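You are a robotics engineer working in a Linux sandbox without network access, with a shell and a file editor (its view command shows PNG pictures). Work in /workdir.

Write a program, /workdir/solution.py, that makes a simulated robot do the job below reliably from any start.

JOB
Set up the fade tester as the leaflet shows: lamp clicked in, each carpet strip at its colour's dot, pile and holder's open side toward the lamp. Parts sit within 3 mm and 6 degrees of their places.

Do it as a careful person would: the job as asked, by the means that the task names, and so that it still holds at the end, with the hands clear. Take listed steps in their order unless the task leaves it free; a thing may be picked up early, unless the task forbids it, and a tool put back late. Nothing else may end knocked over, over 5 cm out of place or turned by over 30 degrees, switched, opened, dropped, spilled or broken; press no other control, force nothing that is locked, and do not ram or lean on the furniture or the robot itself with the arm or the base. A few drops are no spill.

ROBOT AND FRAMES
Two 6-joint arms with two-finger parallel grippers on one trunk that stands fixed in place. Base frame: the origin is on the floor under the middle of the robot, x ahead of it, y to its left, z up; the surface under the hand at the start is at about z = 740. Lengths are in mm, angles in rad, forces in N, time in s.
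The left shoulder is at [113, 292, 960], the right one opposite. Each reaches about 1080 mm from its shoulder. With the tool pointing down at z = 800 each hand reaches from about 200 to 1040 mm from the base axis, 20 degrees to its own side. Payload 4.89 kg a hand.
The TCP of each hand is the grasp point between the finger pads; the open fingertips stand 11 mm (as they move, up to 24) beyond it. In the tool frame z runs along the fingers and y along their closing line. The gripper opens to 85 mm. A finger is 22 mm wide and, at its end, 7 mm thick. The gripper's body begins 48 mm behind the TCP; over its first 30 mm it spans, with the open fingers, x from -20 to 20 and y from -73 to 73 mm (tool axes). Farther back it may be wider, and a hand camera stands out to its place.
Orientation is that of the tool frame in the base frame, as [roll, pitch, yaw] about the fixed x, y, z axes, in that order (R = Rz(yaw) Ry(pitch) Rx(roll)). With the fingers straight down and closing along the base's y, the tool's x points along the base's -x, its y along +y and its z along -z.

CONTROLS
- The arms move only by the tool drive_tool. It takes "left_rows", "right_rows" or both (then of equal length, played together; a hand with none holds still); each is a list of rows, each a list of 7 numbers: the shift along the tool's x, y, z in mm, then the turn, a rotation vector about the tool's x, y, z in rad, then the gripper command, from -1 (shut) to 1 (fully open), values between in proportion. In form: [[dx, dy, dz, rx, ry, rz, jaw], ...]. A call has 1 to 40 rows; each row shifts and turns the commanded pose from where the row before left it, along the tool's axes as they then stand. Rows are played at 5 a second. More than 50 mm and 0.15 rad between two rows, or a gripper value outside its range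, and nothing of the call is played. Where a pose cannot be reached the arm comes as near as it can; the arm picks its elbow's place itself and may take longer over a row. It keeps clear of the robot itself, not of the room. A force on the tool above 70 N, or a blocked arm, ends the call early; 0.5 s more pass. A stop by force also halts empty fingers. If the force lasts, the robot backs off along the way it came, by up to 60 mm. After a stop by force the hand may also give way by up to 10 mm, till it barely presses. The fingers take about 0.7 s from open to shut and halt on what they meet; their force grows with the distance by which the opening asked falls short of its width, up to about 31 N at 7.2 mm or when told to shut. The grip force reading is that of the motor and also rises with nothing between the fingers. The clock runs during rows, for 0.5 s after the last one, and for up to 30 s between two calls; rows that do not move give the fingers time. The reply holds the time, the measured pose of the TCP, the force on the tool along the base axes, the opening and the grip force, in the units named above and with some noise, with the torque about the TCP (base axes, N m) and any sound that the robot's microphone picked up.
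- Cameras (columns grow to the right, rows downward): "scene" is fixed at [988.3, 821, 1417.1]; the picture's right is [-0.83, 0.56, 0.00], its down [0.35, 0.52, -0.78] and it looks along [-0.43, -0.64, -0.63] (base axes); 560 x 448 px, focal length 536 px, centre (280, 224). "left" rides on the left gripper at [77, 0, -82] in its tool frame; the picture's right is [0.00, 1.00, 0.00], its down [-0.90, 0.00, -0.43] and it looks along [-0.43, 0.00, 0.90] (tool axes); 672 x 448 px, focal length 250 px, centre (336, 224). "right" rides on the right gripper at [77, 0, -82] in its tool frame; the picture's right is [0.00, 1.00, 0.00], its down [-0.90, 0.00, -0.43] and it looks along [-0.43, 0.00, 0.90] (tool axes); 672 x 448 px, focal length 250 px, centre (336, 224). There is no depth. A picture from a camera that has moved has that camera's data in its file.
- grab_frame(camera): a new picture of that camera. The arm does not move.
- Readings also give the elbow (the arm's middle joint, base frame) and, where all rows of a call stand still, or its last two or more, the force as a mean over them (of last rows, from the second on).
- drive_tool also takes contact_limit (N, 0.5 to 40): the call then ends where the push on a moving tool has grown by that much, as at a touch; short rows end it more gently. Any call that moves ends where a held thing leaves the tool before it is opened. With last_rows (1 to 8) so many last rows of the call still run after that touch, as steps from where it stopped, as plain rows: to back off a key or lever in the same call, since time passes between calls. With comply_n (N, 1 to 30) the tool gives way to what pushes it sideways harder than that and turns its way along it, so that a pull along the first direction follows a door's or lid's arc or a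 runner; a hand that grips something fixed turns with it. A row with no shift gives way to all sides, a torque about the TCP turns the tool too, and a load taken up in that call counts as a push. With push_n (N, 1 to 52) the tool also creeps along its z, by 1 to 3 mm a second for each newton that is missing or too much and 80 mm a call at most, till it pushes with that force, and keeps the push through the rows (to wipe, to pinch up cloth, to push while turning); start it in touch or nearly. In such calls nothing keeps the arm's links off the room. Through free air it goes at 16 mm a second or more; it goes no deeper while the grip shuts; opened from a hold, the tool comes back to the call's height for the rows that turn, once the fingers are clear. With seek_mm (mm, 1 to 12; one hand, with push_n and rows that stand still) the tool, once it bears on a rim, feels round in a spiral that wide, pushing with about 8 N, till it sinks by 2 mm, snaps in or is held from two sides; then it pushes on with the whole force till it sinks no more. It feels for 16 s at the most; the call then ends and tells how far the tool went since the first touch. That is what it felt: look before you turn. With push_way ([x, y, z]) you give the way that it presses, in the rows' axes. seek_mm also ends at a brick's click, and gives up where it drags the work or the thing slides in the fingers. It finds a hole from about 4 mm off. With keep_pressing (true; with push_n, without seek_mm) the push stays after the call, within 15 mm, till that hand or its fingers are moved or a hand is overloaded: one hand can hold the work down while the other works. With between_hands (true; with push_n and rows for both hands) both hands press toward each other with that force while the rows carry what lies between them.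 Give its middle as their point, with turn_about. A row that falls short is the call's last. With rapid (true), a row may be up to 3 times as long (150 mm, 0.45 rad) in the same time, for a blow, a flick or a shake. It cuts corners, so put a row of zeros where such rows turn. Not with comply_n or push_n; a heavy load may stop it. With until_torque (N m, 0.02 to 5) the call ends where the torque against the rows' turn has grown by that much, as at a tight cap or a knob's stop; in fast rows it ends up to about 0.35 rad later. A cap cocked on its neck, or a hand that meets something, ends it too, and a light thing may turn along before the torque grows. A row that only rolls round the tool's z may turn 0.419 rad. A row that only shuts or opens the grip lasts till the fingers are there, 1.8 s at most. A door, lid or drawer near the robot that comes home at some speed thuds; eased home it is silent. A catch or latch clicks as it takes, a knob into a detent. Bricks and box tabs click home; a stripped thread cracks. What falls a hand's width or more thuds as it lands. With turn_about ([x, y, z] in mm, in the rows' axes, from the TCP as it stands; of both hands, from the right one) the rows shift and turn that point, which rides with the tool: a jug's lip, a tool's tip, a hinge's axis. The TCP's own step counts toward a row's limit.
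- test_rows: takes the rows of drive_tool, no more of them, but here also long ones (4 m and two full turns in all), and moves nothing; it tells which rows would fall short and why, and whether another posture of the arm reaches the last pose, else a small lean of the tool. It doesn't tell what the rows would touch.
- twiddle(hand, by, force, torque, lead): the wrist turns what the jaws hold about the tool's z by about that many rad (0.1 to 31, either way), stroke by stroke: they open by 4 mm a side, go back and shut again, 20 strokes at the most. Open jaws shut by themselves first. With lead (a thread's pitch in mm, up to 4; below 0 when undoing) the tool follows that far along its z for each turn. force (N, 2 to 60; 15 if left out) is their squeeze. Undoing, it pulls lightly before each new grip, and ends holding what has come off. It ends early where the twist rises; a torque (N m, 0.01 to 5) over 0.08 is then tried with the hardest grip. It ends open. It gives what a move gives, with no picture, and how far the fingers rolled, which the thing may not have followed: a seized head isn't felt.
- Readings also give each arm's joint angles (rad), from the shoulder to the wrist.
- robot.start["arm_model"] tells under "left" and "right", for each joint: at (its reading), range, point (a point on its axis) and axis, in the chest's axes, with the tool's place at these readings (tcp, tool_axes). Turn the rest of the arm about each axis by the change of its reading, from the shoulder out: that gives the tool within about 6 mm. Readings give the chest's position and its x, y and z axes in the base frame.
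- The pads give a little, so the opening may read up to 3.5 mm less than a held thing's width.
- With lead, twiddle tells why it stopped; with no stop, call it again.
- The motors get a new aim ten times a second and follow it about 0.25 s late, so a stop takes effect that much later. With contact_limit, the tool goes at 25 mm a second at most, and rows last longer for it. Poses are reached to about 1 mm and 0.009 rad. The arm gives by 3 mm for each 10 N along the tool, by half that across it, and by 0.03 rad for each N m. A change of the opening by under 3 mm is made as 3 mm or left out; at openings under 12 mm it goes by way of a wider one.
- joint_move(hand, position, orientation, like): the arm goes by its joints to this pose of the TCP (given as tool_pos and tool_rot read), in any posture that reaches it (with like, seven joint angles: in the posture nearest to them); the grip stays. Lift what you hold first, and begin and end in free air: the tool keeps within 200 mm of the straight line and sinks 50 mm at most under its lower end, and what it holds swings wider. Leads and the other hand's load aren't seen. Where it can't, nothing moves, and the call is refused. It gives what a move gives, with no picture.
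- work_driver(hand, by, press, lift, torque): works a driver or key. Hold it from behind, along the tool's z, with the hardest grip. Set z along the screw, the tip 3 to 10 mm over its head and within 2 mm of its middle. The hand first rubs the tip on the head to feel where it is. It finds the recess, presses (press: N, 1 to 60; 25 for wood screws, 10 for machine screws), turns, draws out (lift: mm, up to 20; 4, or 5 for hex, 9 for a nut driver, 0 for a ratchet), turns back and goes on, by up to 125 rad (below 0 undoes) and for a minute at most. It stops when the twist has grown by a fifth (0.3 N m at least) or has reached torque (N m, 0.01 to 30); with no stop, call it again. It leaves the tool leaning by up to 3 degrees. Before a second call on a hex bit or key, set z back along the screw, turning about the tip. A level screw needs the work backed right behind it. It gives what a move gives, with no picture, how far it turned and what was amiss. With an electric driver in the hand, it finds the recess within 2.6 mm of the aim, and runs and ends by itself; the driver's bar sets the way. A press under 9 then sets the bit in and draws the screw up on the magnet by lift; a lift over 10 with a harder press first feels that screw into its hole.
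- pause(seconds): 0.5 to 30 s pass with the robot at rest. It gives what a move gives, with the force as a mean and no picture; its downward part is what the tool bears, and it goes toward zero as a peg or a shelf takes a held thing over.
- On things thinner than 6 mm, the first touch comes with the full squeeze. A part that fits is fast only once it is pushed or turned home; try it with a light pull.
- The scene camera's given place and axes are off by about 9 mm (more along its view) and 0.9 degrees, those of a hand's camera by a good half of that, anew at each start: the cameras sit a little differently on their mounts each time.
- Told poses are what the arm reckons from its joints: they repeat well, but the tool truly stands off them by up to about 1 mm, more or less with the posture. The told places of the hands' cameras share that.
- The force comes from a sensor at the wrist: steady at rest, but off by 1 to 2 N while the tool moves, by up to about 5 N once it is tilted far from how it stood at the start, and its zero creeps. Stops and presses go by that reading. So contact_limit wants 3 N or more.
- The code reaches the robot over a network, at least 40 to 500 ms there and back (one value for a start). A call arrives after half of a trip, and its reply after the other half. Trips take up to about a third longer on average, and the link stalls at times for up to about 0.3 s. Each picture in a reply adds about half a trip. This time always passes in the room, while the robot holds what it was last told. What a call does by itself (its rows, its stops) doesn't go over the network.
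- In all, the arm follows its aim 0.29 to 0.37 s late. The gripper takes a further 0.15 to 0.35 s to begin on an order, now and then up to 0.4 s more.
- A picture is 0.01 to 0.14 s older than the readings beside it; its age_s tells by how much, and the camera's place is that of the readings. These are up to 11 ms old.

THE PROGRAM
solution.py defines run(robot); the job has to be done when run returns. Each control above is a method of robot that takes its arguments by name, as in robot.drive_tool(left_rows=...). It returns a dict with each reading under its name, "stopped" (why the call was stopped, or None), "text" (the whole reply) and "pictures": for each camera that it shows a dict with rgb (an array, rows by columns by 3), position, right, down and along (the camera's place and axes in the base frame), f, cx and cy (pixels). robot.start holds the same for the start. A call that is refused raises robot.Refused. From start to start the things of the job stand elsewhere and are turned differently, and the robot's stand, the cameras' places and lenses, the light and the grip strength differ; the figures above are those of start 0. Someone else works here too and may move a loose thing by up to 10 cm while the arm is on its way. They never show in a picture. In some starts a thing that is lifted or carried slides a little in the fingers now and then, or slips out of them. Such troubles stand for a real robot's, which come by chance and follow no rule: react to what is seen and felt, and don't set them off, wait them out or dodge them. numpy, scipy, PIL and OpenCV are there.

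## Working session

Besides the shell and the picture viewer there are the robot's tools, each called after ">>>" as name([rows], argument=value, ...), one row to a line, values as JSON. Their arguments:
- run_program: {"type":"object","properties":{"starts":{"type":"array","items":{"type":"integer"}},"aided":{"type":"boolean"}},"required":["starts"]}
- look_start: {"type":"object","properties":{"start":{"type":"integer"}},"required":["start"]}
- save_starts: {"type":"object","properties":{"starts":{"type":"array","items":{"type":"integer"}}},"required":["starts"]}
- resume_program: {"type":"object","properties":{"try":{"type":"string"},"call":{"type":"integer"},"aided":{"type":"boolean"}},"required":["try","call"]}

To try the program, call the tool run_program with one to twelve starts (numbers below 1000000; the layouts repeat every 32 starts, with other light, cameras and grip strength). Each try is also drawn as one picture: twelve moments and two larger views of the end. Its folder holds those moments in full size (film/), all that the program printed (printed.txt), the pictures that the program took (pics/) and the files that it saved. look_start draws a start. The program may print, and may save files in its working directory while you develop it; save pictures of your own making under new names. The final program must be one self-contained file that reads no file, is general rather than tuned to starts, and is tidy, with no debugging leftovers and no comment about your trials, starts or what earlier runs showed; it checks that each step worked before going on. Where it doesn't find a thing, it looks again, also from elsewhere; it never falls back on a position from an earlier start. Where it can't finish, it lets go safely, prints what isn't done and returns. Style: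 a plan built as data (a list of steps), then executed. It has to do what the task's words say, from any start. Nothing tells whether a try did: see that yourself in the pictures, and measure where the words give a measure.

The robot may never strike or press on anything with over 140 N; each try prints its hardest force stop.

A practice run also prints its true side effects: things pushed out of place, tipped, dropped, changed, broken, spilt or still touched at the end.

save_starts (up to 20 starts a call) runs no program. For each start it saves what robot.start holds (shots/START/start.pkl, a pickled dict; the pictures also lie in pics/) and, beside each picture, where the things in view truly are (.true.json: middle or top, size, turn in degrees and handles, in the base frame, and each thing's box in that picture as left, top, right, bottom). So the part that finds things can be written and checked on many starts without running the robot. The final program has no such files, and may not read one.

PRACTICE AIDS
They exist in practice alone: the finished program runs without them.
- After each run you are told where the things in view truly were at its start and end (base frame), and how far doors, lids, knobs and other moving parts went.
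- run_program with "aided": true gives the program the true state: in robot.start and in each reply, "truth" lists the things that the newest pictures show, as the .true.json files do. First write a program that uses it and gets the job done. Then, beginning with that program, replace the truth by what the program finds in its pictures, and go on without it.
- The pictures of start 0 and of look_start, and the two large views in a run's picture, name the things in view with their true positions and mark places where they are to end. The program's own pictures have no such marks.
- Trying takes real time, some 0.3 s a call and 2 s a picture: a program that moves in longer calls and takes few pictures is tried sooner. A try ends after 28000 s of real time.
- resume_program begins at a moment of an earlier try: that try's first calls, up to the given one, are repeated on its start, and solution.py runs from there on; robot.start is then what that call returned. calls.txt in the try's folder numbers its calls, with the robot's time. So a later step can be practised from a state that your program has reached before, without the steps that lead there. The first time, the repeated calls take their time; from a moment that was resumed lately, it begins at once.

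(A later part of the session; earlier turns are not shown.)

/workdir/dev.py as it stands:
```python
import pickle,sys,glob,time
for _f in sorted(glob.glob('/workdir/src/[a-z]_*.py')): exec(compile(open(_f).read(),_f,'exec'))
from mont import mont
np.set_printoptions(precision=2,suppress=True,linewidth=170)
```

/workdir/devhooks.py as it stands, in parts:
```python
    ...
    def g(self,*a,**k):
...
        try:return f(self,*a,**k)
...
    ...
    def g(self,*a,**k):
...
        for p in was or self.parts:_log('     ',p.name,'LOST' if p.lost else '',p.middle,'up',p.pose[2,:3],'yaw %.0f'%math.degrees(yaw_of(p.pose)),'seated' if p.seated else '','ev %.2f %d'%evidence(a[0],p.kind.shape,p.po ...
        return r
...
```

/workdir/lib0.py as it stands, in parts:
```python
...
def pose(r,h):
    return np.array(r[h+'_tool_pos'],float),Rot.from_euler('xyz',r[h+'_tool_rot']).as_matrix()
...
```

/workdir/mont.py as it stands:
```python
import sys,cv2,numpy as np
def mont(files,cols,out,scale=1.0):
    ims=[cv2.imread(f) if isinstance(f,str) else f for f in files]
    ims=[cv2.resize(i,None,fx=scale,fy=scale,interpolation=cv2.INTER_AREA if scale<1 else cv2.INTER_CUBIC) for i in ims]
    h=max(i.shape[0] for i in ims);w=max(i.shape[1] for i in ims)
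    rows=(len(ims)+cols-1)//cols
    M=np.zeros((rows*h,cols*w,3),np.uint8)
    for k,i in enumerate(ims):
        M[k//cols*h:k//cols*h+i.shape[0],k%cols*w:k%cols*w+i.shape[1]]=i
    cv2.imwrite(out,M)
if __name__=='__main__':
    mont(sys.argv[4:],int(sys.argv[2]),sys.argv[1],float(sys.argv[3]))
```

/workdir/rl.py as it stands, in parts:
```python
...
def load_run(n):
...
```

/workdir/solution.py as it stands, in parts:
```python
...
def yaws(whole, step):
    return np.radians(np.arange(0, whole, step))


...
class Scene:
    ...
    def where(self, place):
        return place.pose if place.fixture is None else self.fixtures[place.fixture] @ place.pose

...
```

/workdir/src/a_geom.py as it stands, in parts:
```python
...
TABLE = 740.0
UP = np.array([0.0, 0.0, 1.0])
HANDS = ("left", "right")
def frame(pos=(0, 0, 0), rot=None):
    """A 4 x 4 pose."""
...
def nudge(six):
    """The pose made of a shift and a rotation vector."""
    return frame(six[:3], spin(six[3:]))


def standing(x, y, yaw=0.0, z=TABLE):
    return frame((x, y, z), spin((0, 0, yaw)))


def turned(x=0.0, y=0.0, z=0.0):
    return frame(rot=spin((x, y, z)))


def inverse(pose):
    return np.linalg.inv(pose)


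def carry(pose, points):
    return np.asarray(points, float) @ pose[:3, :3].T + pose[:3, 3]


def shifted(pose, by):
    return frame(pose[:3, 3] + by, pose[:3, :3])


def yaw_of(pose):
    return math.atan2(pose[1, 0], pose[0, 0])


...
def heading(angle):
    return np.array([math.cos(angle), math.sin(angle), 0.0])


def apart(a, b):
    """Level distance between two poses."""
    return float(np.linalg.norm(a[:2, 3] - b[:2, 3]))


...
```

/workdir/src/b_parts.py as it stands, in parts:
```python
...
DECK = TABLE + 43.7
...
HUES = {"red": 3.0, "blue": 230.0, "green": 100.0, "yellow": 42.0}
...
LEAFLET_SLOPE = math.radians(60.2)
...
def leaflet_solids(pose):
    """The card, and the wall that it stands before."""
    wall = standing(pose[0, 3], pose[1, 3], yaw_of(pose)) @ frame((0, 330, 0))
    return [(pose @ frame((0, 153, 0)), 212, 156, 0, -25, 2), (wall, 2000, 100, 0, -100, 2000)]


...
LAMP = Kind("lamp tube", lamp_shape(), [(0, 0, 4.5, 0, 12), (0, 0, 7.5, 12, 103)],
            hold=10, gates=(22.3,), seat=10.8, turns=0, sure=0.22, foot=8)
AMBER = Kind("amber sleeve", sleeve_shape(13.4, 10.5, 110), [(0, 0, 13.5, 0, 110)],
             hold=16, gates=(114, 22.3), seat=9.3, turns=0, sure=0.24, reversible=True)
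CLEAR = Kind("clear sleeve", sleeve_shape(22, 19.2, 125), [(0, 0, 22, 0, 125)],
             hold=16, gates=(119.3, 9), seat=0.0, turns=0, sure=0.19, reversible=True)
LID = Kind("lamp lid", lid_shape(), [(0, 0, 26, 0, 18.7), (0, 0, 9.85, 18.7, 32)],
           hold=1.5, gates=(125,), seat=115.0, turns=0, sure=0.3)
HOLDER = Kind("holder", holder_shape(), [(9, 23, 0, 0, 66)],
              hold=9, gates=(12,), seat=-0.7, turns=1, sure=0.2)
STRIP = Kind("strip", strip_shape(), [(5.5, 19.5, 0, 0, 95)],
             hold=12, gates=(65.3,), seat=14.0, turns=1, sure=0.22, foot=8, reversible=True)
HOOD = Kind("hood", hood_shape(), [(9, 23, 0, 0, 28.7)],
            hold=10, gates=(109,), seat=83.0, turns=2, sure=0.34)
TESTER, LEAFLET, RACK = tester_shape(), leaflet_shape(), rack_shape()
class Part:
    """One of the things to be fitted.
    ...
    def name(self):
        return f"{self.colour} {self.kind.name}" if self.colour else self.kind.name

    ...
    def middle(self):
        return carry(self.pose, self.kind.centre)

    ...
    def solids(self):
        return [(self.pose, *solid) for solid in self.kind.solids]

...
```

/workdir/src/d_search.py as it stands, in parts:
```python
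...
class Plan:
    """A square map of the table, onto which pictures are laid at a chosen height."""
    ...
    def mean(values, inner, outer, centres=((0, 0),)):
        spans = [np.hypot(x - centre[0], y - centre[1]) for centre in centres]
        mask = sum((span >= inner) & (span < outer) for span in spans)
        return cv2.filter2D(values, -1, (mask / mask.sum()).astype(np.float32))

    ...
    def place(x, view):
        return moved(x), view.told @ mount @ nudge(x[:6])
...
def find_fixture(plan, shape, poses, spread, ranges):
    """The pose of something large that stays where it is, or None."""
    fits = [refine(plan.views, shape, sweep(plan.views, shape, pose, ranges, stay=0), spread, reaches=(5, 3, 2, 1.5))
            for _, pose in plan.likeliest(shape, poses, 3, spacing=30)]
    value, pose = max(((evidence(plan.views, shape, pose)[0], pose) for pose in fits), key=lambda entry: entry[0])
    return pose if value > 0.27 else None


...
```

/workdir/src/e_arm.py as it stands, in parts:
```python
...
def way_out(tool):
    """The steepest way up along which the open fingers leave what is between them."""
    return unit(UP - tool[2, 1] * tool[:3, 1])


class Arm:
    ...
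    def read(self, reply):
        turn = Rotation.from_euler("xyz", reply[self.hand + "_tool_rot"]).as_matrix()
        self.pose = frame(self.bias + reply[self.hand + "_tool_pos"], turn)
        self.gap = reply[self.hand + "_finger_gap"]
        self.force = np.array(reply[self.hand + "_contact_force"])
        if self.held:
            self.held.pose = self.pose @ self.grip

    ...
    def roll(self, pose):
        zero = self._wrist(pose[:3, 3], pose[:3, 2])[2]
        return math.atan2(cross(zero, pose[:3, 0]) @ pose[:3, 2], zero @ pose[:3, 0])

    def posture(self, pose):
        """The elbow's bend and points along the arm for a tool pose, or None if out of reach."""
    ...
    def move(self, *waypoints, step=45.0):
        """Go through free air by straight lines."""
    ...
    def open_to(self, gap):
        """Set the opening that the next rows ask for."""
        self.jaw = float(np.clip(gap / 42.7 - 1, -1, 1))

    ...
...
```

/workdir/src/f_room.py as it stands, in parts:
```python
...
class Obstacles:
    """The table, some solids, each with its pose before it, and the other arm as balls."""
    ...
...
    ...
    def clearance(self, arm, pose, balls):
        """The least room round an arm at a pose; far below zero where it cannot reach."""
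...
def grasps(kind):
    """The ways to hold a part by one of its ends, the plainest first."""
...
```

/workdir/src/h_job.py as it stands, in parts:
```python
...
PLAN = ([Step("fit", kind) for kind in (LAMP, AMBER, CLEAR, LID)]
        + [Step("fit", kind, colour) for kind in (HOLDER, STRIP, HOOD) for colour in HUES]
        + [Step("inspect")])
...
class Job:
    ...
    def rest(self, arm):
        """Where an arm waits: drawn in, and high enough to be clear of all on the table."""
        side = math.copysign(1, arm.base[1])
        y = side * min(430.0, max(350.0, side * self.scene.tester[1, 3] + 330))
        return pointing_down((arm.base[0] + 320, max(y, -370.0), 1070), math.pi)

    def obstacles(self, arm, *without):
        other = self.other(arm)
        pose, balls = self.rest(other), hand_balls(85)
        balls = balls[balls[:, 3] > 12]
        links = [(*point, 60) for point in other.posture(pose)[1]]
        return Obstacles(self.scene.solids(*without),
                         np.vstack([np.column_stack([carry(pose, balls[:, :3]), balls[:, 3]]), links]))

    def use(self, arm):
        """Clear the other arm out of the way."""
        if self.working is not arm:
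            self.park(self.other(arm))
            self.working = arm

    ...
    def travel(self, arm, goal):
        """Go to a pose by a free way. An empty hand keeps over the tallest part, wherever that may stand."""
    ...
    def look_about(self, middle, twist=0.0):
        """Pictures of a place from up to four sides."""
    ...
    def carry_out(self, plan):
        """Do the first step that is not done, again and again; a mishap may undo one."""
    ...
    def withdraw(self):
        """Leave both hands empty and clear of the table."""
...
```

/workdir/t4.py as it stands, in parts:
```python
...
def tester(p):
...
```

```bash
s=open(f).read();a=s.index('def right_way_round');b=s.index('def resting_guesses')
s=s[:a]+'''def fit_and_judge(views, part, pose, blockers, lead=0.0, upright=False, free=False):
    """Fit a part, also in the flips that it may be mistaken for. Gives the best evidence and its pose.

    lead is the evidence by which a flip has to be better.
    """
    poses = [fit_part(views, part.kind, pose, blockers, free)]
    poses += [fit_part(views, part.kind, poses[0] @ flip, blockers, free) for flip in part.kind.mistakes(upright)]
    marks = [judge(views, part, each, blockers) for each in poses]
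    best = np.argmax([(value - 0.15 + lead * (index == 0)) * count for index, (value, count) in enumerate(marks)])
    return marks[best][0], poses[best]


'''+s[b:]
s=s.replace('''def strip_colours(''','''def find_rack(plan):
    poses = [standing(0, 0, yaw) for yaw in np.radians(np.arange(0, 180, 3))]
    return find_fixture(plan, RACK, poses, (3, 3, 0.5, 0, 0, 0.03), {0: (60, 2)})


def strip_colours(''',1)
open(f,'w').write(s)
f='src/e_arm.py'
sub(f,'''    """A step went wrong; it may be tried again."""
''','''    """A step went wrong; it may be tried again."""


class Stuck(Exception):
    """The job cannot be finished."""
''')
sub(f,"        self.held, self.grip, self.grasp = None, None, None\n","        self.held, self.grip, self.grasp = None, None, None\n        self.busy = False\n")
sub(f,'''        self.play([self.aim] * 4)
''','''        self.play([self.aim] * 4)

    def let_go(self):
        """Open the fingers a little wider than their last hold, and draw back."""
        self.held = None
        self.fingers(max(self.gap + 4, min(self.grasp.opening, self.grasp.width + 14)))
        self.busy = False
        self.move(self.within_reach(shifted(self.aim, 45 * way_out(self.aim)), 0.22), step=15)
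''')
sub(f,'''    def within_reach(self, pose):
        """The pose, drawn toward the arm's base as far as needed, and rolled off the wrist's stop."""
        for _ in range(30):
            roll = self.roll(pose)
            pose = pose @ turned(z=np.clip(roll, 0.1 - self.roll_limit, self.roll_limit - 0.1) - roll)
            posture = self.posture(pose)
            if (posture and posture[0] > 0.4) or''','''    def within_reach(self, pose, bend=0.4):
        """The pose, drawn toward the arm's base till the elbow has a bend, and rolled off the wrist's stop."""
        for _ in range(30):
            roll = self.roll(pose)
            pose = pose @ turned(z=np.clip(roll, 0.01 - self.roll_limit, self.roll_limit - 0.01) - roll)
            posture = self.posture(pose)
            if (posture and posture[0] > bend) or''')
f='src/f_room.py'
sub(f,'''    def distance(self, points):
''','''    def gaps(self, points):
        """How far points are from the nearest solid; below zero inside one."""
''')
sub(f,"        return np.minimum((outside + np.minimum(np.maximum(level, height), 0)).min(0), points[:, 2] - TABLE + 2)","        return (outside + np.minimum(np.maximum(level, height), 0)).min(0)")
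sub(f,"(self.distance(points) - radii).min()","(np.minimum(self.gaps(points), points[:, 2] - TABLE + 2) - radii).min()")
sub(f,'''def route(arm, obstacles, balls, goal, middle):
    """Waypoints from the arm's aim to goal that keep clear: up, across and down. None if none do."""''','''def route(arm, obstacles, balls, goal, middle, floor):
    """Waypoints from the arm's aim to goal that keep clear: up, across and down. None if none do.

    The way across keeps over floor where the arm reaches so high, and near middle if it must bend.
    """''')
sub(f,'''        return [entry for entry in found if entry[2] >= min(best, 6.0)]
''','''        found = [entry for entry in found if entry[2] >= min(best, 6.0)]
        return [entry for entry in found if entry[1][2, 3] >= floor] or found[::-1]
''')
sub(f,'''    ends = [(np.eye(4), kind.hold, 0), (kind.flip(x=1), kind.hold, 0 if kind.reversible else 4)]''','''    ends = [(np.eye(4), kind.hold, 0)] + [(kind.flip(x=1), kind.hold, 4)] * (not kind.reversible)''')
sub(f,'''    return 0.35 * max(0.0, 12 - room) + 0.03 * max(0.0, 40 - room) + 0.3 * abs(arm.roll(tool)) + 6 * stretch
''','''    crowding = 0.35 * max(0.0, 12 - room) + 0.03 * max(0.0, 40 - room)
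    return crowding + 0.3 * abs(arm.roll(tool)) + 6 * stretch + 10 * abs(tool[2, 1])
''')
f='src/g_scene.py'
sub(f,'''class Scene:''','''def variants(kind, places):
    """The places, and those of the tester and the stand also in each turn in which a part is alike."""
    return [place._replace(pose=pose) for place in places
            for pose in (kind.alike(place.pose) if place.gates[0] else [place.pose])]


class Scene:''')
E
cat > build.sh <<'E'
#!/bin/bash
cd /workdir
cat src/[a-z]_*.py > solution.py
if [ "$1" != final ]; then cat devhooks.py >> solution.py; for f in "$@"; do cat $f >> solution.py; done; fi
python3 -m py_compile solution.py
E
cat > devhooks.py <<'E'


# ================================================================ dev hooks
import pickle as _pk, time as _tm, traceback as _tb, functools as _ft, sys as _sys
_LOG=open('log.txt','w');_REC=[];_VIEWS=[];_JOB=[None];_CUR={'t':0,'n':0}
np.set_printoptions(precision=2,suppress=True,linewidth=200)
def _log(*a): print('%6.1f'%_CUR['t'],*a,file=_LOG,flush=True)
def _six(p): return np.r_[p[:3,3],np.degrees(spin_of(p[:3,:3]))]
def _state(j):
    s=j.scene
    return dict(mounts={k:v.copy() for k,v in j.mounts.items()},tester=s.fixtures.get(TESTER),leaflet=s.fixtures.get(LEAFLET),rack=s.fixtures.get(RACK),stand=s.stand,dots=s.dots,clicked=s.clicked,
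        area=None if s.area is None else s.area.points.copy(),bias={h:a.bias for h,a in j.arms.items()},working=j.working and j.working.hand,
        parts=[(p.kind.name,p.pose.copy(),p.colour,p.slot,p.seated,p.lost,p.strayed) for p in s.parts],
        held={h:(s.parts.index(a.held),a.grip.copy(),a.grasp.width) for h,a in j.arms.items() if a.held})
_look=Job.look
def _look2(self,arm):
    v=_look(self,arm);v.index=len(_REC);_CUR['n']+=1
    _VIEWS.append(v if len(_VIEWS)<16 else None);_REC.append(dict(told=v.told,hand=arm.hand,tool=arm.pose.copy(),gap=arm.gap,by=_sys._getframe(1).f_code.co_name,state=_state(self),t=_CUR['t'],call=_CUR['n']));_log('look',v.index,arm.hand,_REC[-1]['by'],'call',_CUR['n'])
    return v
Job.look=_look2
_tr=Job.take_reply
def _tr2(self,reply):
    _tr(self,reply);_CUR['t']=reply['time'];_CUR['n']+=1
    if reply['stopped'] and 'as was asked' not in reply['stopped']:_log('   STOPPED',reply['stopped'])
    for l in reply['text'].splitlines():
        if not l.startswith(('time','left','right','chest','stopped')):_log('   TEXT',l)
Job.take_reply=_tr2
_feel=Arm.feel
def _feel2(self,way,limit,*a,**k):
    r=_feel(self,way,limit,*a,**k);j=_JOB[0]
    h=(inverse(j.scene.tester)@self.pose@self.grip)[:3,3] if self.held else self.pose[:3,3]
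    _log('   feel',np.round(way,1),limit,'touch' if r else 'free',h,'F',self.force,'gap',self.gap);return r
Arm.feel=_feel2
_ref=refine
def refine(views,shape,pose,spread,blockers=(),about=None,*a_,**k):
    r=_ref(views,shape,pose,spread,blockers,about,*a_,**k);f=_sys._getframe(1)
    while f.f_code.co_name in ('fit_part','fit_and_judge','<listcomp>'):f=f.f_back
    by=f.f_code.co_name
    if len(views)==1 and hasattr(views[0],'index') and (by in Job.__dict__ or by in Scene.__dict__):
        a=pose if about is None else about;e=evidence(views,shape,r,blockers)
        if by=='sight_held':pose=f.f_locals['part'].pose
        _log('   fit',by,'d',_six(inverse(a)@r@inverse(pose)@a),'at',r[:3,3],'ev %.2f %d'%e)
        _REC[views[0].index].setdefault('fits',[]).append((by,views[0].edges(shape,r,blockers)[2]))
    return r
def _d(x):
    if isinstance(x,(Kind,Part)):return x.name
    if isinstance(x,Arm):return x.hand
    if isinstance(x,Grasp):return 'grasp(w%.0f c%.1f tilt%.0f)'%(x.width,x.cost,math.degrees(math.acos(np.clip(-x.tool[2,2],-1,1))))
    if isinstance(x,Place):return 'place(%s %s %s)'%('T' if x.fixture is TESTER else 'R' if x.fixture else '-',x.pose[:3,3],x.slot)
    if isinstance(x,Step):return describe(x)
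    if isinstance(x,np.ndarray):return x[:3,3] if x.shape==(4,4) else x
    return '..' if isinstance(x,list) else x
def _wrap(name):
    f=getattr(Job,name)
    @_ft.wraps(f)
    def g(self,*a,**k):
        _log(name,*map(_d,a))
        try:return f(self,*a,**k)
        except (Trouble,Stuck) as e:_log('TROUBLE in',name,e);raise
    setattr(Job,name,g)
for _n in 'fit take put look_round find_lost look_about click inspect withdraw'.split():_wrap(_n)
_lose=Part.lose
def _lose2(self):_log('   LOST',self.name,self.middle,'by',_sys._getframe(1).f_code.co_name);_lose(self)
Part.lose=_lose2
def _after(name):
    f=getattr(Scene,name)
    def g(self,*a,**k):
        was=self.lost;t=_tm.process_time();r=f(self,*a,**k);_log(name,r,'cpu %.1f'%(_tm.process_time()-t))
        for p in was or self.parts:_log('     ',p.name,'LOST' if p.lost else '',p.middle,'up',p.pose[2,:3],'yaw %.0f'%math.degrees(yaw_of(p.pose)),'seated' if p.seated else '','ev %.2f %d'%evidence(a[0],p.kind.shape,p.pose,self.blockers(p)))
        return r
    setattr(Scene,name,g)
_after('take_stock');_after('search')
_init=Job.__init__
def _init2(self,robot):_JOB[0]=self;_init(self,robot)
Job.__init__=_init2
_run=run
def run(robot):
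    t0=_tm.process_time()
    try:_run(robot)
    except Exception:_tb.print_exc(file=_LOG);print('EXC',_tb.format_exc()[-300:])
    for r,v in zip(_REC,_VIEWS):
        if v:r['told']=v.told
    j=_JOB[0];_log('END cpu',_tm.process_time()-t0,'pics',len(_REC),'calls',_CUR.get('n'))
    _pk.dump(dict(rec=_REC,end=_state(j),start={k:v for k,v in robot.start.items() if k!='pictures'}),open('rec.pkl','wb'))
E
./build.sh && cat > t16.py <<'E'
# offline take_stock on stored surveys
from rl import *
L=pickle.load(open('layouts.pkl','rb'))
K={'strip holder':HOLDER,'black hood':HOOD,'amber filter sleeve':AMBER,'clear filter sleeve':CLEAR,'lamp lid':LID,'lamp tube':LAMP}
for a in sys.argv[1:]:
    s=int(a.split('/')[1])%32
    D,R,view=load_run(a);V=[view(i) for i in range(16)];S=Scene();S.fixtures[TESTER]=D['end']['tester'];t0=time.time()
    ok=S.take_stock(V);print(s,ok,'%.1fs'%(time.time()-t0),np.degrees(yaw_of(S.fixtures[LEAFLET])).round() if ok else '')
    o=[]
    for p in S.parts:
        T=[t for t in L[s][1] if K.get(t['name'],STRIP) is p.kind and (p.colour or '') in t['name']]
        t=min(T,key=lambda t:np.linalg.norm(p.middle-t['centre']));d=np.linalg.norm(p.middle-t['centre']);dy=np.degrees(wrap((p.kind.turns or 0)*(yaw_of(p.pose)-np.radians(t['yaw']+90))))
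        o.append('%s%s %.0f/%.0f e%.2f'%('!!' if p.lost or d>5 or abs(dy)>12 else '',p.name[:4],d,dy,evidence(V,p.kind.shape,p.pose,S.blockers(p))[0]))
    print('   ',' | '.join(o))
E
python3 t16.py 10/1 10/2 10/7 10/12 10/14 10/18 10/22
```

```text
1 True 14.9s -132.0
    gree 2/-1 e0.45 | red  2/-1 e0.47 | yell 2/-0 e0.51 | blue 2/-0 e0.47 | lamp 1/0 e0.34 | ambe 2/0 e0.48 | clea 3/0 e0.28 | lamp 2/0 e0.48 | hold 2/-0 e0.34 | hood 2/1 e0.56 | hold 2/0 e0.32 | hood 2/1 e0.56 | hold 2/0 e0.31 | hood 3/-2 e0.51 | hold 2/-0 e0.30 | hood 2/0 e0.54
2 True 13.4s -177.0
    gree 2/-0 e0.43 | red  2/0 e0.48 | yell 2/0 e0.50 | blue 2/0 e0.46 | lamp 1/0 e0.38 | ambe 2/0 e0.43 | clea 2/0 e0.37 | lamp 1/0 e0.46 | hold 2/-0 e0.37 | hood 1/0 e0.55 | hold 2/-0 e0.34 | hood 2/1 e0.55 | hold 1/0 e0.34 | hood 2/0 e0.53 | hold 1/1 e0.25 | hood 2/-1 e0.53
7 True 13.0s 177.0
    gree 1/-1 e0.43 | red  2/-0 e0.46 | yell 2/-0 e0.51 | blue 2/-0 e0.46 | lamp 2/0 e0.37 | ambe 2/0 e0.47 | clea 2/0 e0.37 | lamp 2/0 e0.46 | hold 2/0 e0.36 | hood 2/1 e0.58 | hold 1/0 e0.36 | hood 2/-1 e0.56 | hold 2/0 e0.33 | hood 1/-0 e0.54 | hold 2/0 e0.30 | hood 2/1 e0.56
12 True 13.9s -133.0
    gree 2/0 e0.44 | red  2/1 e0.46 | yell 3/1 e0.48 | blue 2/1 e0.42 | lamp 2/0 e0.38 | ambe 2/0 e0.44 | clea 2/0 e0.34 | lamp 2/0 e0.47 | hold 3/1 e0.35 | hood 2/1 e0.54 | hold 2/0 e0.34 | hood 2/1 e0.53 | hold 2/0 e0.33 | hood 2/1 e0.55 | hold 2/0 e0.31 | hood 2/1 e0.54
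14 True 14.1s -138.0
    gree 1/0 e0.41 | red  1/0 e0.45 | yell 1/1 e0.48 | blue 1/0 e0.42 | lamp 1/0 e0.37 | ambe 1/0 e0.46 | clea 1/0 e0.31 | lamp 1/0 e0.44 | hold 1/-0 e0.35 | hood 2/1 e0.53 | hold 2/-0 e0.35 | hood 2/1 e0.51 | hold 1/0 e0.33 | hood 1/-1 e0.49 | hold 1/-1 e0.31 | hood 1/-1 e0.48
18 True 14.8s -138.0
    gree 2/0 e0.43 | red  1/0 e0.45 | yell 1/1 e0.52 | blue 2/0 e0.46 | lamp 2/0 e0.38 | ambe 2/0 e0.46 | clea 2/0 e0.26 | lamp 1/0 e0.48 | hold 2/-0 e0.37 | hood 2/1 e0.58 | hold 2/-0 e0.35 | hood 2/-0 e0.58 | hold 2/-0 e0.32 | hood 2/-0 e0.55 | hold 1/-1 e0.33 | hood 1/-0 e0.55
22 True 15.9s -132.0
    gree 1/-1 e0.46 | red  1/0 e0.41 | yell 1/-0 e0.43 | blue 1/-0 e0.41 | lamp 1/0 e0.35 | ambe 0/0 e0.44 | clea 1/0 e0.30 | lamp 0/0 e0.45 | hold 1/-0 e0.37 | hood 1/-1 e0.57 | hold 1/-0 e0.35 | hood 1/0 e0.55 | hold 0/0 e0.33 | hood 1/-0 e0.53 | hold 1/0 e0.31 | hood 1/-1 e0.49
```

```bash
cd /workdir
cat > /tmp/q.py <<'E'
from rl import *
L=pickle.load(open('layouts.pkl','rb'));out={}
for s in (1,2,7,12,14,18,22):
    D,R,view=load_run(f'10/{s}');V=[view(i) for i in range(16)];T=D['end']['tester']
    plan=Plan(V,T[:3,3],500)
    p=find_fixture(plan, LEAFLET, [standing(0, 0, yaw) @ turned(x=LEAFLET_SLOPE) for yaw in yaws(360, 2)],(5, 5, 5, 0.03, 0.03, 0.03), {0: (100, 3), 1: (6, 2)})
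    F=standing(p[0,3],p[1,3],yaw_of(p));print(s,T[:3,3],np.degrees(yaw_of(T)).round(1),p[:3,3],np.degrees(yaw_of(p)).round(1),carry(inverse(F),T[:3,3]),L[s][0]);out[s]=p
pickle.dump(out,open('leaf.pkl','wb'))
print([(s,np.round(L[s][0][1:],1).tolist()) for s in L])
E
python3 - <<'E'
exec(open('/tmp/q.py').read())
E
```

```text
1 [739.71 -30.48 783.7 ] 0.0 [ 936.76 -114.14  740.12] -131.7 [  68.52 -202.82   43.7 ] (np.float32(0.6497689), np.float64(742.5), np.float64(-35.0), np.float64(0.0))
2 [ 601.22 -193.57  783.7 ] 45.0 [ 605.87 -393.65  740.28] -176.9 [  -6.19 -200.03   43.7 ] (np.float32(0.72411263), np.float64(600.0), np.float64(-202.5), np.float64(45.0))
7 [ 598.77 -194.04  783.7 ] 45.0 [ 488.62 -332.64  740.25] 176.8 [-102.15 -144.61   43.7 ] (np.float32(0.7168009), np.float64(600.0), np.float64(-200.0), np.float64(45.0))
12 [705.19   4.25 783.7 ] 0.1 [ 794.12 -180.76  739.78] -132.6 [ -75.94 -190.7    43.7 ] (np.float32(0.5583974), np.float64(695.0), np.float64(0.0), np.float64(0.0))
14 [739.9   39.11 783.7 ] -0.0 [ 834.49 -173.54  740.04] -138.3 [ -70.86 -221.69   43.7 ] (np.float32(0.5906573), np.float64(742.5), np.float64(25.0), np.float64(0.0))
18 [668.3  37.3 783.7] -0.1 [ 742.27 -165.86  739.9 ] -138.4 [ -79.57 -201.04   43.7 ] (np.float32(0.6443469), np.float64(672.5), np.float64(25.0), np.float64(0.0))
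22 [668.19  39.23 783.7 ] -0.1 [ 740.49 -173.34  740.07] -132.4 [-108.14 -196.77   43.7 ] (np.float32(0.5902972), np.float64(670.0), np.float64(35.0), np.float64(0.0))
[(0, [632.5, 72.5, 0.0]), (1, [742.5, -35.0, 0.0]), (2, [600.0, -202.5, 45.0]), (3, [700.0, -5.0, 0.0]), (4, [672.5, 40.0, 0.0]), (5, [672.5, 30.0, 0.0]), (6, [720.0, 75.0, 0.0]), (7, [600.0, -200.0, 45.0]), (8, [700.0, 77.5, 0.0]), (9, [707.5, 10.0, 0.0]), (10, [670.0, 30.0, 0.0]), (11, [600.0, -187.5, 45.0]), (12, [695.0, 0.0, 0.0]), (13, [712.5, 5.0, 0.0]), (14, [742.5, 25.0, 0.0]), (15, [672.5, 105.0, 0.0]), (16, [702.5, 2.5, 0.0]), (17, [702.5, 70.0, 0.0]), (18, [672.5, 25.0, 0.0]), (19, [685.0, 60.0, 0.0]), (20, [595.0, -202.5, 45.0]), (21, [740.0, -32.5, 0.0]), (22, [670.0, 35.0, 0.0]), (23, [772.5, 72.5, 0.0])]
```

```bash
cd /workdir && cat > fake.py <<'E'
from dev import *
L=pickle.load(open('/workdir/layouts.pkl','rb'));LEAF=pickle.load(open('/workdir/leaf.pkl','rb'))
K={'strip holder':HOLDER,'black hood':HOOD,'amber filter sleeve':AMBER,'clear filter sleeve':CLEAR,'lamp lid':LID,'lamp tube':LAMP}
class Fake:
    class Refused(Exception):pass
    def __init__(s,n):
        s.start=pickle.load(open(f'/workdir/shots/{n}/start.pkl','rb'));s.r={k:v for k,v in s.start.items() if k.startswith(('left','right'))};s.rows=0
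        s.p={h:frame(s.r[h+'_tool_pos'],Rotation.from_euler('xyz',s.r[h+'_tool_rot']).as_matrix()) for h in HANDS}
    def drive_tool(s,left_rows=None,right_rows=None,**k):
        h='left' if left_rows else 'right'
        for r in left_rows or right_rows:
            assert np.linalg.norm(r[:3])<=50 and np.linalg.norm(r[3:6])<=.15,r
            s.p[h]=s.p[h]@nudge(r[:6]);s.rows+=1
        s.r.update({h+'_tool_pos':s.p[h][:3,3].copy(),h+'_tool_rot':Rotation.from_matrix(s.p[h][:3,:3]).as_euler('xyz'),'stopped':None,'text':''})
        a=s.job.arms[h];s.r[h+'_finger_gap']=a.grasp.width if a.held else 42.7*(r[6]+1)
        return s.r
def make(n,dots=None):
    rb=Fake(n);j=rb.job=Job(rb);S=j.scene;_,x,y,yaw=L[n][0];S.fixtures[TESTER]=standing(x,y+4,np.radians(yaw),DECK)
    for t in L[n][1]:
        k=K.get(t['name'],STRIP);S.parts.append(Part(k,standing(*t['centre'][:2],math.radians(t['yaw']+90),TABLE+k.foot),t['name'].split()[0] if k is STRIP else None))
        if k is LAMP:S.stand=standing(*t['centre'][:2])
    st=[p for p in S.parts if p.kind is STRIP];S.fixtures[RACK]=standing(*np.mean([p.pose[:2,3] for p in st],0),yaw_of(st[0].pose))
    a=np.radians(-135-yaw);S.fixtures[LEAFLET]=LEAF.get(n,standing(x,y,a)@frame((70,200,0))@turned(x=LEAFLET_SLOPE))
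    while n not in LEAF and min(Obstacles(leaflet_solids(S.fixtures[LEAFLET])).gaps(carry(p.pose,p.kind.hull)).min() for p in S.parts)<20:S.fixtures[LEAFLET]=shifted(S.fixtures[LEAFLET],10*heading(a+np.pi/2))
    S.area=Delaunay([p.middle[:2] for p in S.parts]+[(x,y)]);S.dots=dots or list(np.random.RandomState(n).permutation(list(HUES)))
    for a in j.arms.values():a.move(j.rest(a))
    j.working=j.arms['right'];return j
def tilt(g):return round(math.degrees(math.acos(np.clip(-g.tool[2,2],-1,1))))
def take(self,arm,part,grasp):
    self.use(arm);arm.grasp=grasp;arm.open_to(grasp.opening);tool=part.pose@grasp.tool
    self.travel(arm,shifted(tool,45*way_out(tool)));arm.move(tool);arm.held,arm.grip=part,inverse(grasp.tool);arm.move(shifted(arm.aim,30*UP))
    self.out.append(f"{part.kind.name[:4]}:{arm.hand[0]}{tilt(grasp) or ''}{'n' if not part.kind.round and grasp.width<20 else ''}{'t' if grasp.opening-grasp.width<15 else ''}")
def put(self,arm,place):
    part=arm.held;T=self.scene.where(place);self.travel(arm,shifted(T,(place.gates[0]+28)*UP)@inverse(arm.grip));arm.move(T@inverse(arm.grip));arm.let_go()
    part.seated,part.slot=place.fixture is TESTER,place.slot
    if not part.seated:self.out[-1]+='>STAGE'
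Job.take,Job.put=take,put
def _insp(self,_):self.look=lambda a:0;self.out.append('views%d'%len(self.look_about(self.scene.tester[:3,3])));self.inspected=True
Job.inspect=_insp
E
cat > t17.py <<'E'
from fake import *
TRIES_=3
import dev;dev.TRIES=3
for n in (map(int,sys.argv[1:]) if sys.argv[1:] else L):
    j=make(n);j.out=[];t=time.time()
    try:j.carry_out(PLAN);j.withdraw()
    except Stuck as e:j.out.append('STUCK '+str(e))
    print(n,'%.0fs rows %d'%(time.time()-t,j.robot.rows),' '.join(j.out),flush=True)
E
time python3 t17.py
```

```text
0 2s rows 1190 lamp:r ambe:r clea:r lamp:r hold:l hold:l hold:l hold:l stri:l stri:l stri:l stri:l hood:l hood:l hood:l hood:l views4
1 4s rows 1315 lamp:r ambe:r clea:r lamp:r hold:l hold:l hold:l40n hold:l30>STAGE hold:l stri:l stri:l stri:l stri:l hood:l hood:l hood:l hood:r views4
2 3s rows 1113 lamp:r ambe:r clea:r lamp:r hold:r hold:r hold:r10 hold:l40 stri:r stri:r stri:r stri:r hood:r hood:r hood:r hood:r views4
3 2s rows 1259 lamp:r ambe:r clea:r lamp:r hold:l hold:l hold:l hold:l10 stri:l stri:l stri:l stri:l hood:l hood:l hood:l hood:r views4
4 2s rows 1233 lamp:r ambe:r clea:r lamp:r hold:l hold:l hold:l hold:l stri:l stri:l stri:l stri:l hood:l hood:l hood:l hood:l views4
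5 2s rows 1215 lamp:r ambe:r clea:r lamp:r hold:l hold:l hold:l20 hold:l20 stri:l stri:l stri:l stri:l hood:l hood:l hood:l hood:l views4
6 2s rows 1326 lamp:r ambe:r clea:r lamp:r hold:l hold:l hold:l hold:l40n stri:l stri:l stri:l stri:l hood:l hood:l hood:l hood:l views4
At the holder at the yellow dot: there is no free way for the left arm.
7 4s rows 1238 lamp:r ambe:r clea:r lamp:r hold:r hold:r hold:r10>STAGE hold:r hold:l30n>STAGE hold:r stri:r stri:r stri:r stri:r hood:r hood:r hood:r hood:r views4
8 2s rows 1238 lamp:r ambe:r clea:r lamp:r hold:l hold:l hold:l hold:l40>STAGE hold:l stri:l stri:l stri:l stri:l hood:l hood:l hood:l hood:l views4
9 3s rows 1234 lamp:r ambe:r clea:r lamp:r hold:l hold:l hold:l10>STAGE hold:l hold:l40n stri:l stri:l stri:l stri:l hood:l hood:l hood:l hood:l views4
10 2s rows 1317 lamp:r ambe:r clea:r lamp:r hold:l10 hold:l hold:l hold:l stri:l stri:l stri:l stri:l hood:l hood:l hood:l hood:l views4
11 2s rows 1132 lamp:r ambe:r clea:r lamp:r hold:r hold:r hold:r hold:r10n>STAGE hold:r stri:r stri:r stri:r stri:r hood:r hood:r hood:r hood:r views4
At the holder at the yellow dot: there is no way to take the holder.
At the holder at the yellow dot: there is no way to take the holder.
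At the holder at the yellow dot: there is no way to take the holder.
12 2s rows 555 lamp:r ambe:r clea:r lamp:r hold:l hold:l hold:l>STAGE hold:r STUCK the holder at the yellow dot failed 3 times
13 2s rows 1163 lamp:r ambe:r clea:r lamp:r hold:l hold:l hold:l hold:l30 stri:l stri:l stri:l stri:l hood:l hood:l hood:l hood:l views4
14 2s rows 1275 lamp:r ambe:r clea:r lamp:r hold:l hold:l hold:l hold:l30>STAGE hold:l stri:l stri:l stri:l stri:l hood:l hood:l hood:l hood:l views4
15 2s rows 1152 lamp:r ambe:r clea:r lamp:r hold:l hold:l hold:l hold:l stri:l stri:l stri:l stri:l hood:l hood:l hood:l hood:l views4
16 4s rows 1343 lamp:r ambe:r clea:r lamp:r hold:l hold:l hold:l>STAGE hold:r hold:l30n stri:l stri:l stri:l stri:l hood:l hood:l hood:l hood:l views4
17 2s rows 1280 lamp:r ambe:r clea:r lamp:r hold:l hold:l hold:l20 hold:l10n>STAGE hold:l stri:l stri:l stri:l stri:l hood:l hood:l hood:l hood:l views4
18 3s rows 1321 lamp:r ambe:r clea:l10 lamp:l hold:l hold:l hold:l hold:l>STAGE hold:l stri:l stri:l stri:l stri:l hood:l hood:l hood:l hood:l views4
19 3s rows 1351 lamp:r ambe:r clea:r lamp:r hold:l hold:l hold:l20 hold:l10>STAGE hold:l stri:l stri:l stri:l stri:l hood:l hood:l hood:l hood:l views4
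20 3s rows 1069 lamp:r ambe:r clea:r lamp:r hold:r hold:r10 hold:r10 hold:r20 stri:r stri:r stri:r stri:r hood:r hood:r hood:r hood:r views4
21 2s rows 1280 lamp:r ambe:r clea:r lamp:r hold:l hold:l hold:l hold:l20>STAGE hold:l stri:l stri:l stri:l10 stri:l hood:l hood:l hood:l hood:l views4
22 2s rows 995 lamp:r ambe:r clea:r lamp:r hold:l hold:l hold:l10 hold:l20 stri:l stri:l stri:l10 stri:l hood:l hood:l hood:l hood:l views4
23 3s rows 1245 lamp:r ambe:l clea:l10 lamp:l hold:l hold:l hold:l hold:l10>STAGE hold:l stri:l10 stri:l stri:l20 stri:l hood:l hood:l hood:l hood:l views4
real	1m2.795s
user	0m59.918s
sys	0m0.147s
```

```bash
cd /workdir && cat > /tmp/q.py <<'E'
from fake import *
import dev;dev.TRIES=2
j=make(12);j.out=[]
try:j.carry_out(PLAN)
except Stuck:pass
p=[p for p in j.scene.parts if p.kind is HOLDER and not p.seated][0];print(p.middle,np.degrees(yaw_of(p.pose)))
for q in j.scene.parts:
    if apart(q.pose,p.pose)<150:print(q.name,q.middle)
arm=j.arms['left'];ob=j.obstacles(arm,p);print(arm.base,apart(p.pose,frame(arm.base)))
for g in grasps(HOLDER):
    t=p.pose@g.tool
    if g.opening-g.width>15 and t[2,2]<-.42 and arm.posture(t):print(round(g.cost,1),g.width,tilt(g),t[:3,2],[round(ob.clearance(arm,shifted(t,r*UP),g.balls)) for r in (0,20,45)],round(arm.posture(t)[0],2),round(arm.roll(t),2))
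d=[(round(max(np.linalg.norm(np.array(t['centre'][:2])-arm.base[:2]) for t in L[n][1] if 'holder' in t['name']))) for n in L];print(d)
E
python3 - <<'E'
exec(open('/tmp/q.py').read())
E
```

```text
At the holder at the yellow dot: there is no way to take the holder.
At the holder at the yellow dot: there is no way to take the holder.
[1040.  -48.  773.] 56.0
holder [1040.  -48.  773.]
[ 59.9 419.9 960. ] 1086.0600443806043
14.0 18 50 [ 0.64 -0.43 -0.64] [-7, -1, 10] 0.37 0.22
14.5 18 50 [ 0.64 -0.43 -0.64] [-7, -1, 10] 0.37 -2.92
16.0 18 60 [ 0.72 -0.48 -0.5 ] [-36, -30, -11] 0.44 0.18
16.5 18 60 [ 0.72 -0.48 -0.5 ] [-36, -30, -11] 0.44 -2.96
19.0 18 50 [ 0.64 -0.43 -0.64] [-21, -7, 0] 0.34 0.22
19.5 18 50 [ 0.64 -0.43 -0.64] [-21, -7, 0] 0.34 -2.92
21.0 18 60 [ 0.72 -0.48 -0.5 ] [-48, -36, -29] 0.4 0.18
21.5 18 60 [ 0.72 -0.48 -0.5 ] [-48, -36, -29] 0.4 -2.96
[813, 1046, 1199, 935, 898, 974, 922, 1110, 1043, 922, 926, 1106, 1086, 990, 1009, 859, 987, 943, 889, 914, 1179, 961, 913, 940]
```

```bash
cd /workdir && cat >> /tmp/q.py <<'E'
sol=j.scene.solids(p)
for h,arm in j.arms.items():
  ob=j.obstacles(arm,p);print(h,arm.tool_length,arm.wrist,arm.offset)
  for g in grasps(HOLDER):
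    t=p.pose@g.tool
    if g.opening-g.width>15 and t[2,2]<-.42 and arm.posture(t) and g.cost<17:
        P=np.vstack([carry(t,g.balls[:,:3]),arm.posture(t)[1]]);r=np.r_[g.balls[:,3],[60]*9];d=ob.gaps(P)-r;i=d.argmin()
        k=np.argmin([Obstacles([s]).gaps(P[i:i+1])[0] for s in sol])
        print(round(g.cost,1),g.width,tilt(g),t[:3,2],i-len(g.balls),P[i],round(d[i]),sol[k][0][:3,3],sol[k][1:],round((P[:,2]-r-740).min()),round(arm.posture(t)[0],2))
E
python3 - <<'E' | tail -22
exec(open('/tmp/q.py').read())
E
```

```text
holder [1040.  -48.  773.]
[ 59.9 419.9 960. ] 1086.0600443806043
14.0 18 50 [ 0.64 -0.43 -0.64] [-7, -1, 10] 0.37 0.22
14.5 18 50 [ 0.64 -0.43 -0.64] [-7, -1, 10] 0.37 -2.92
16.0 18 60 [ 0.72 -0.48 -0.5 ] [-36, -30, -11] 0.44 0.18
16.5 18 60 [ 0.72 -0.48 -0.5 ] [-36, -30, -11] 0.44 -2.96
19.0 18 50 [ 0.64 -0.43 -0.64] [-21, -7, 0] 0.34 0.22
19.5 18 50 [ 0.64 -0.43 -0.64] [-21, -7, 0] 0.34 -2.92
21.0 18 60 [ 0.72 -0.48 -0.5 ] [-48, -36, -29] 0.4 0.18
21.5 18 60 [ 0.72 -0.48 -0.5 ] [-48, -36, -29] 0.4 -2.96
[813, 1046, 1199, 935, 898, 974, 922, 1110, 1043, 922, 926, 1106, 1086, 990, 1009, 859, 987, 943, 889, 914, 1179, 961, 913, 940]
left 242.08067000000003 99.95998000000006 -133.96218000000002
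14.0 18 50 [ 0.64 -0.43 -0.64] -25 [974.04 -49.35 824.45] -7 [ 848.92 -230.83  873.57] (212, 156, 0, -25, 2) 33 0.37
14.5 18 50 [ 0.64 -0.43 -0.64] -6 [974.04 -49.35 824.45] -7 [ 848.92 -230.83  873.57] (212, 156, 0, -25, 2) 45 0.37
16.0 18 60 [ 0.72 -0.48 -0.5 ] 1 [791.97  97.83 840.56] -36 [814. 136. 748.] (5.5, 19.5, 0, 0, 95) 9 0.44
16.5 18 60 [ 0.72 -0.48 -0.5 ] 1 [791.97  97.83 840.56] -36 [814. 136. 748.] (5.5, 19.5, 0, 0, 95) 41 0.44
right 242.02928000000003 100.05843000000003 133.9782
10.5 46 50 [ 0.43  0.64 -0.64] 3 [ 786.59 -356.89  918.56] -72 [ 848.92 -230.83  873.57] (212, 156, 0, -25, 2) 47 0.3
12.5 46 60 [ 0.48  0.72 -0.5 ] 1 [ 848.   -235.38  851.7 ] -72 [ 848.92 -230.83  873.57] (212, 156, 0, -25, 2) 47 0.33
13.0 46 50 [ 0.43  0.64 -0.64] 3 [ 786.59 -356.89  918.56] -72 [ 848.92 -230.83  873.57] (212, 156, 0, -25, 2) 31 0.3
15.0 46 60 [ 0.48  0.72 -0.5 ] 1 [ 848.   -235.38  851.7 ] -72 [ 848.92 -230.83  873.57] (212, 156, 0, -25, 2) 8 0.33
15.5 46 50 [ 0.43  0.64 -0.64] 0 [ 930.82 -209.86  938.82] -71 [ 848.92 -230.83  873.57] (212, 156, 0, -25, 2) 25 0.26
```

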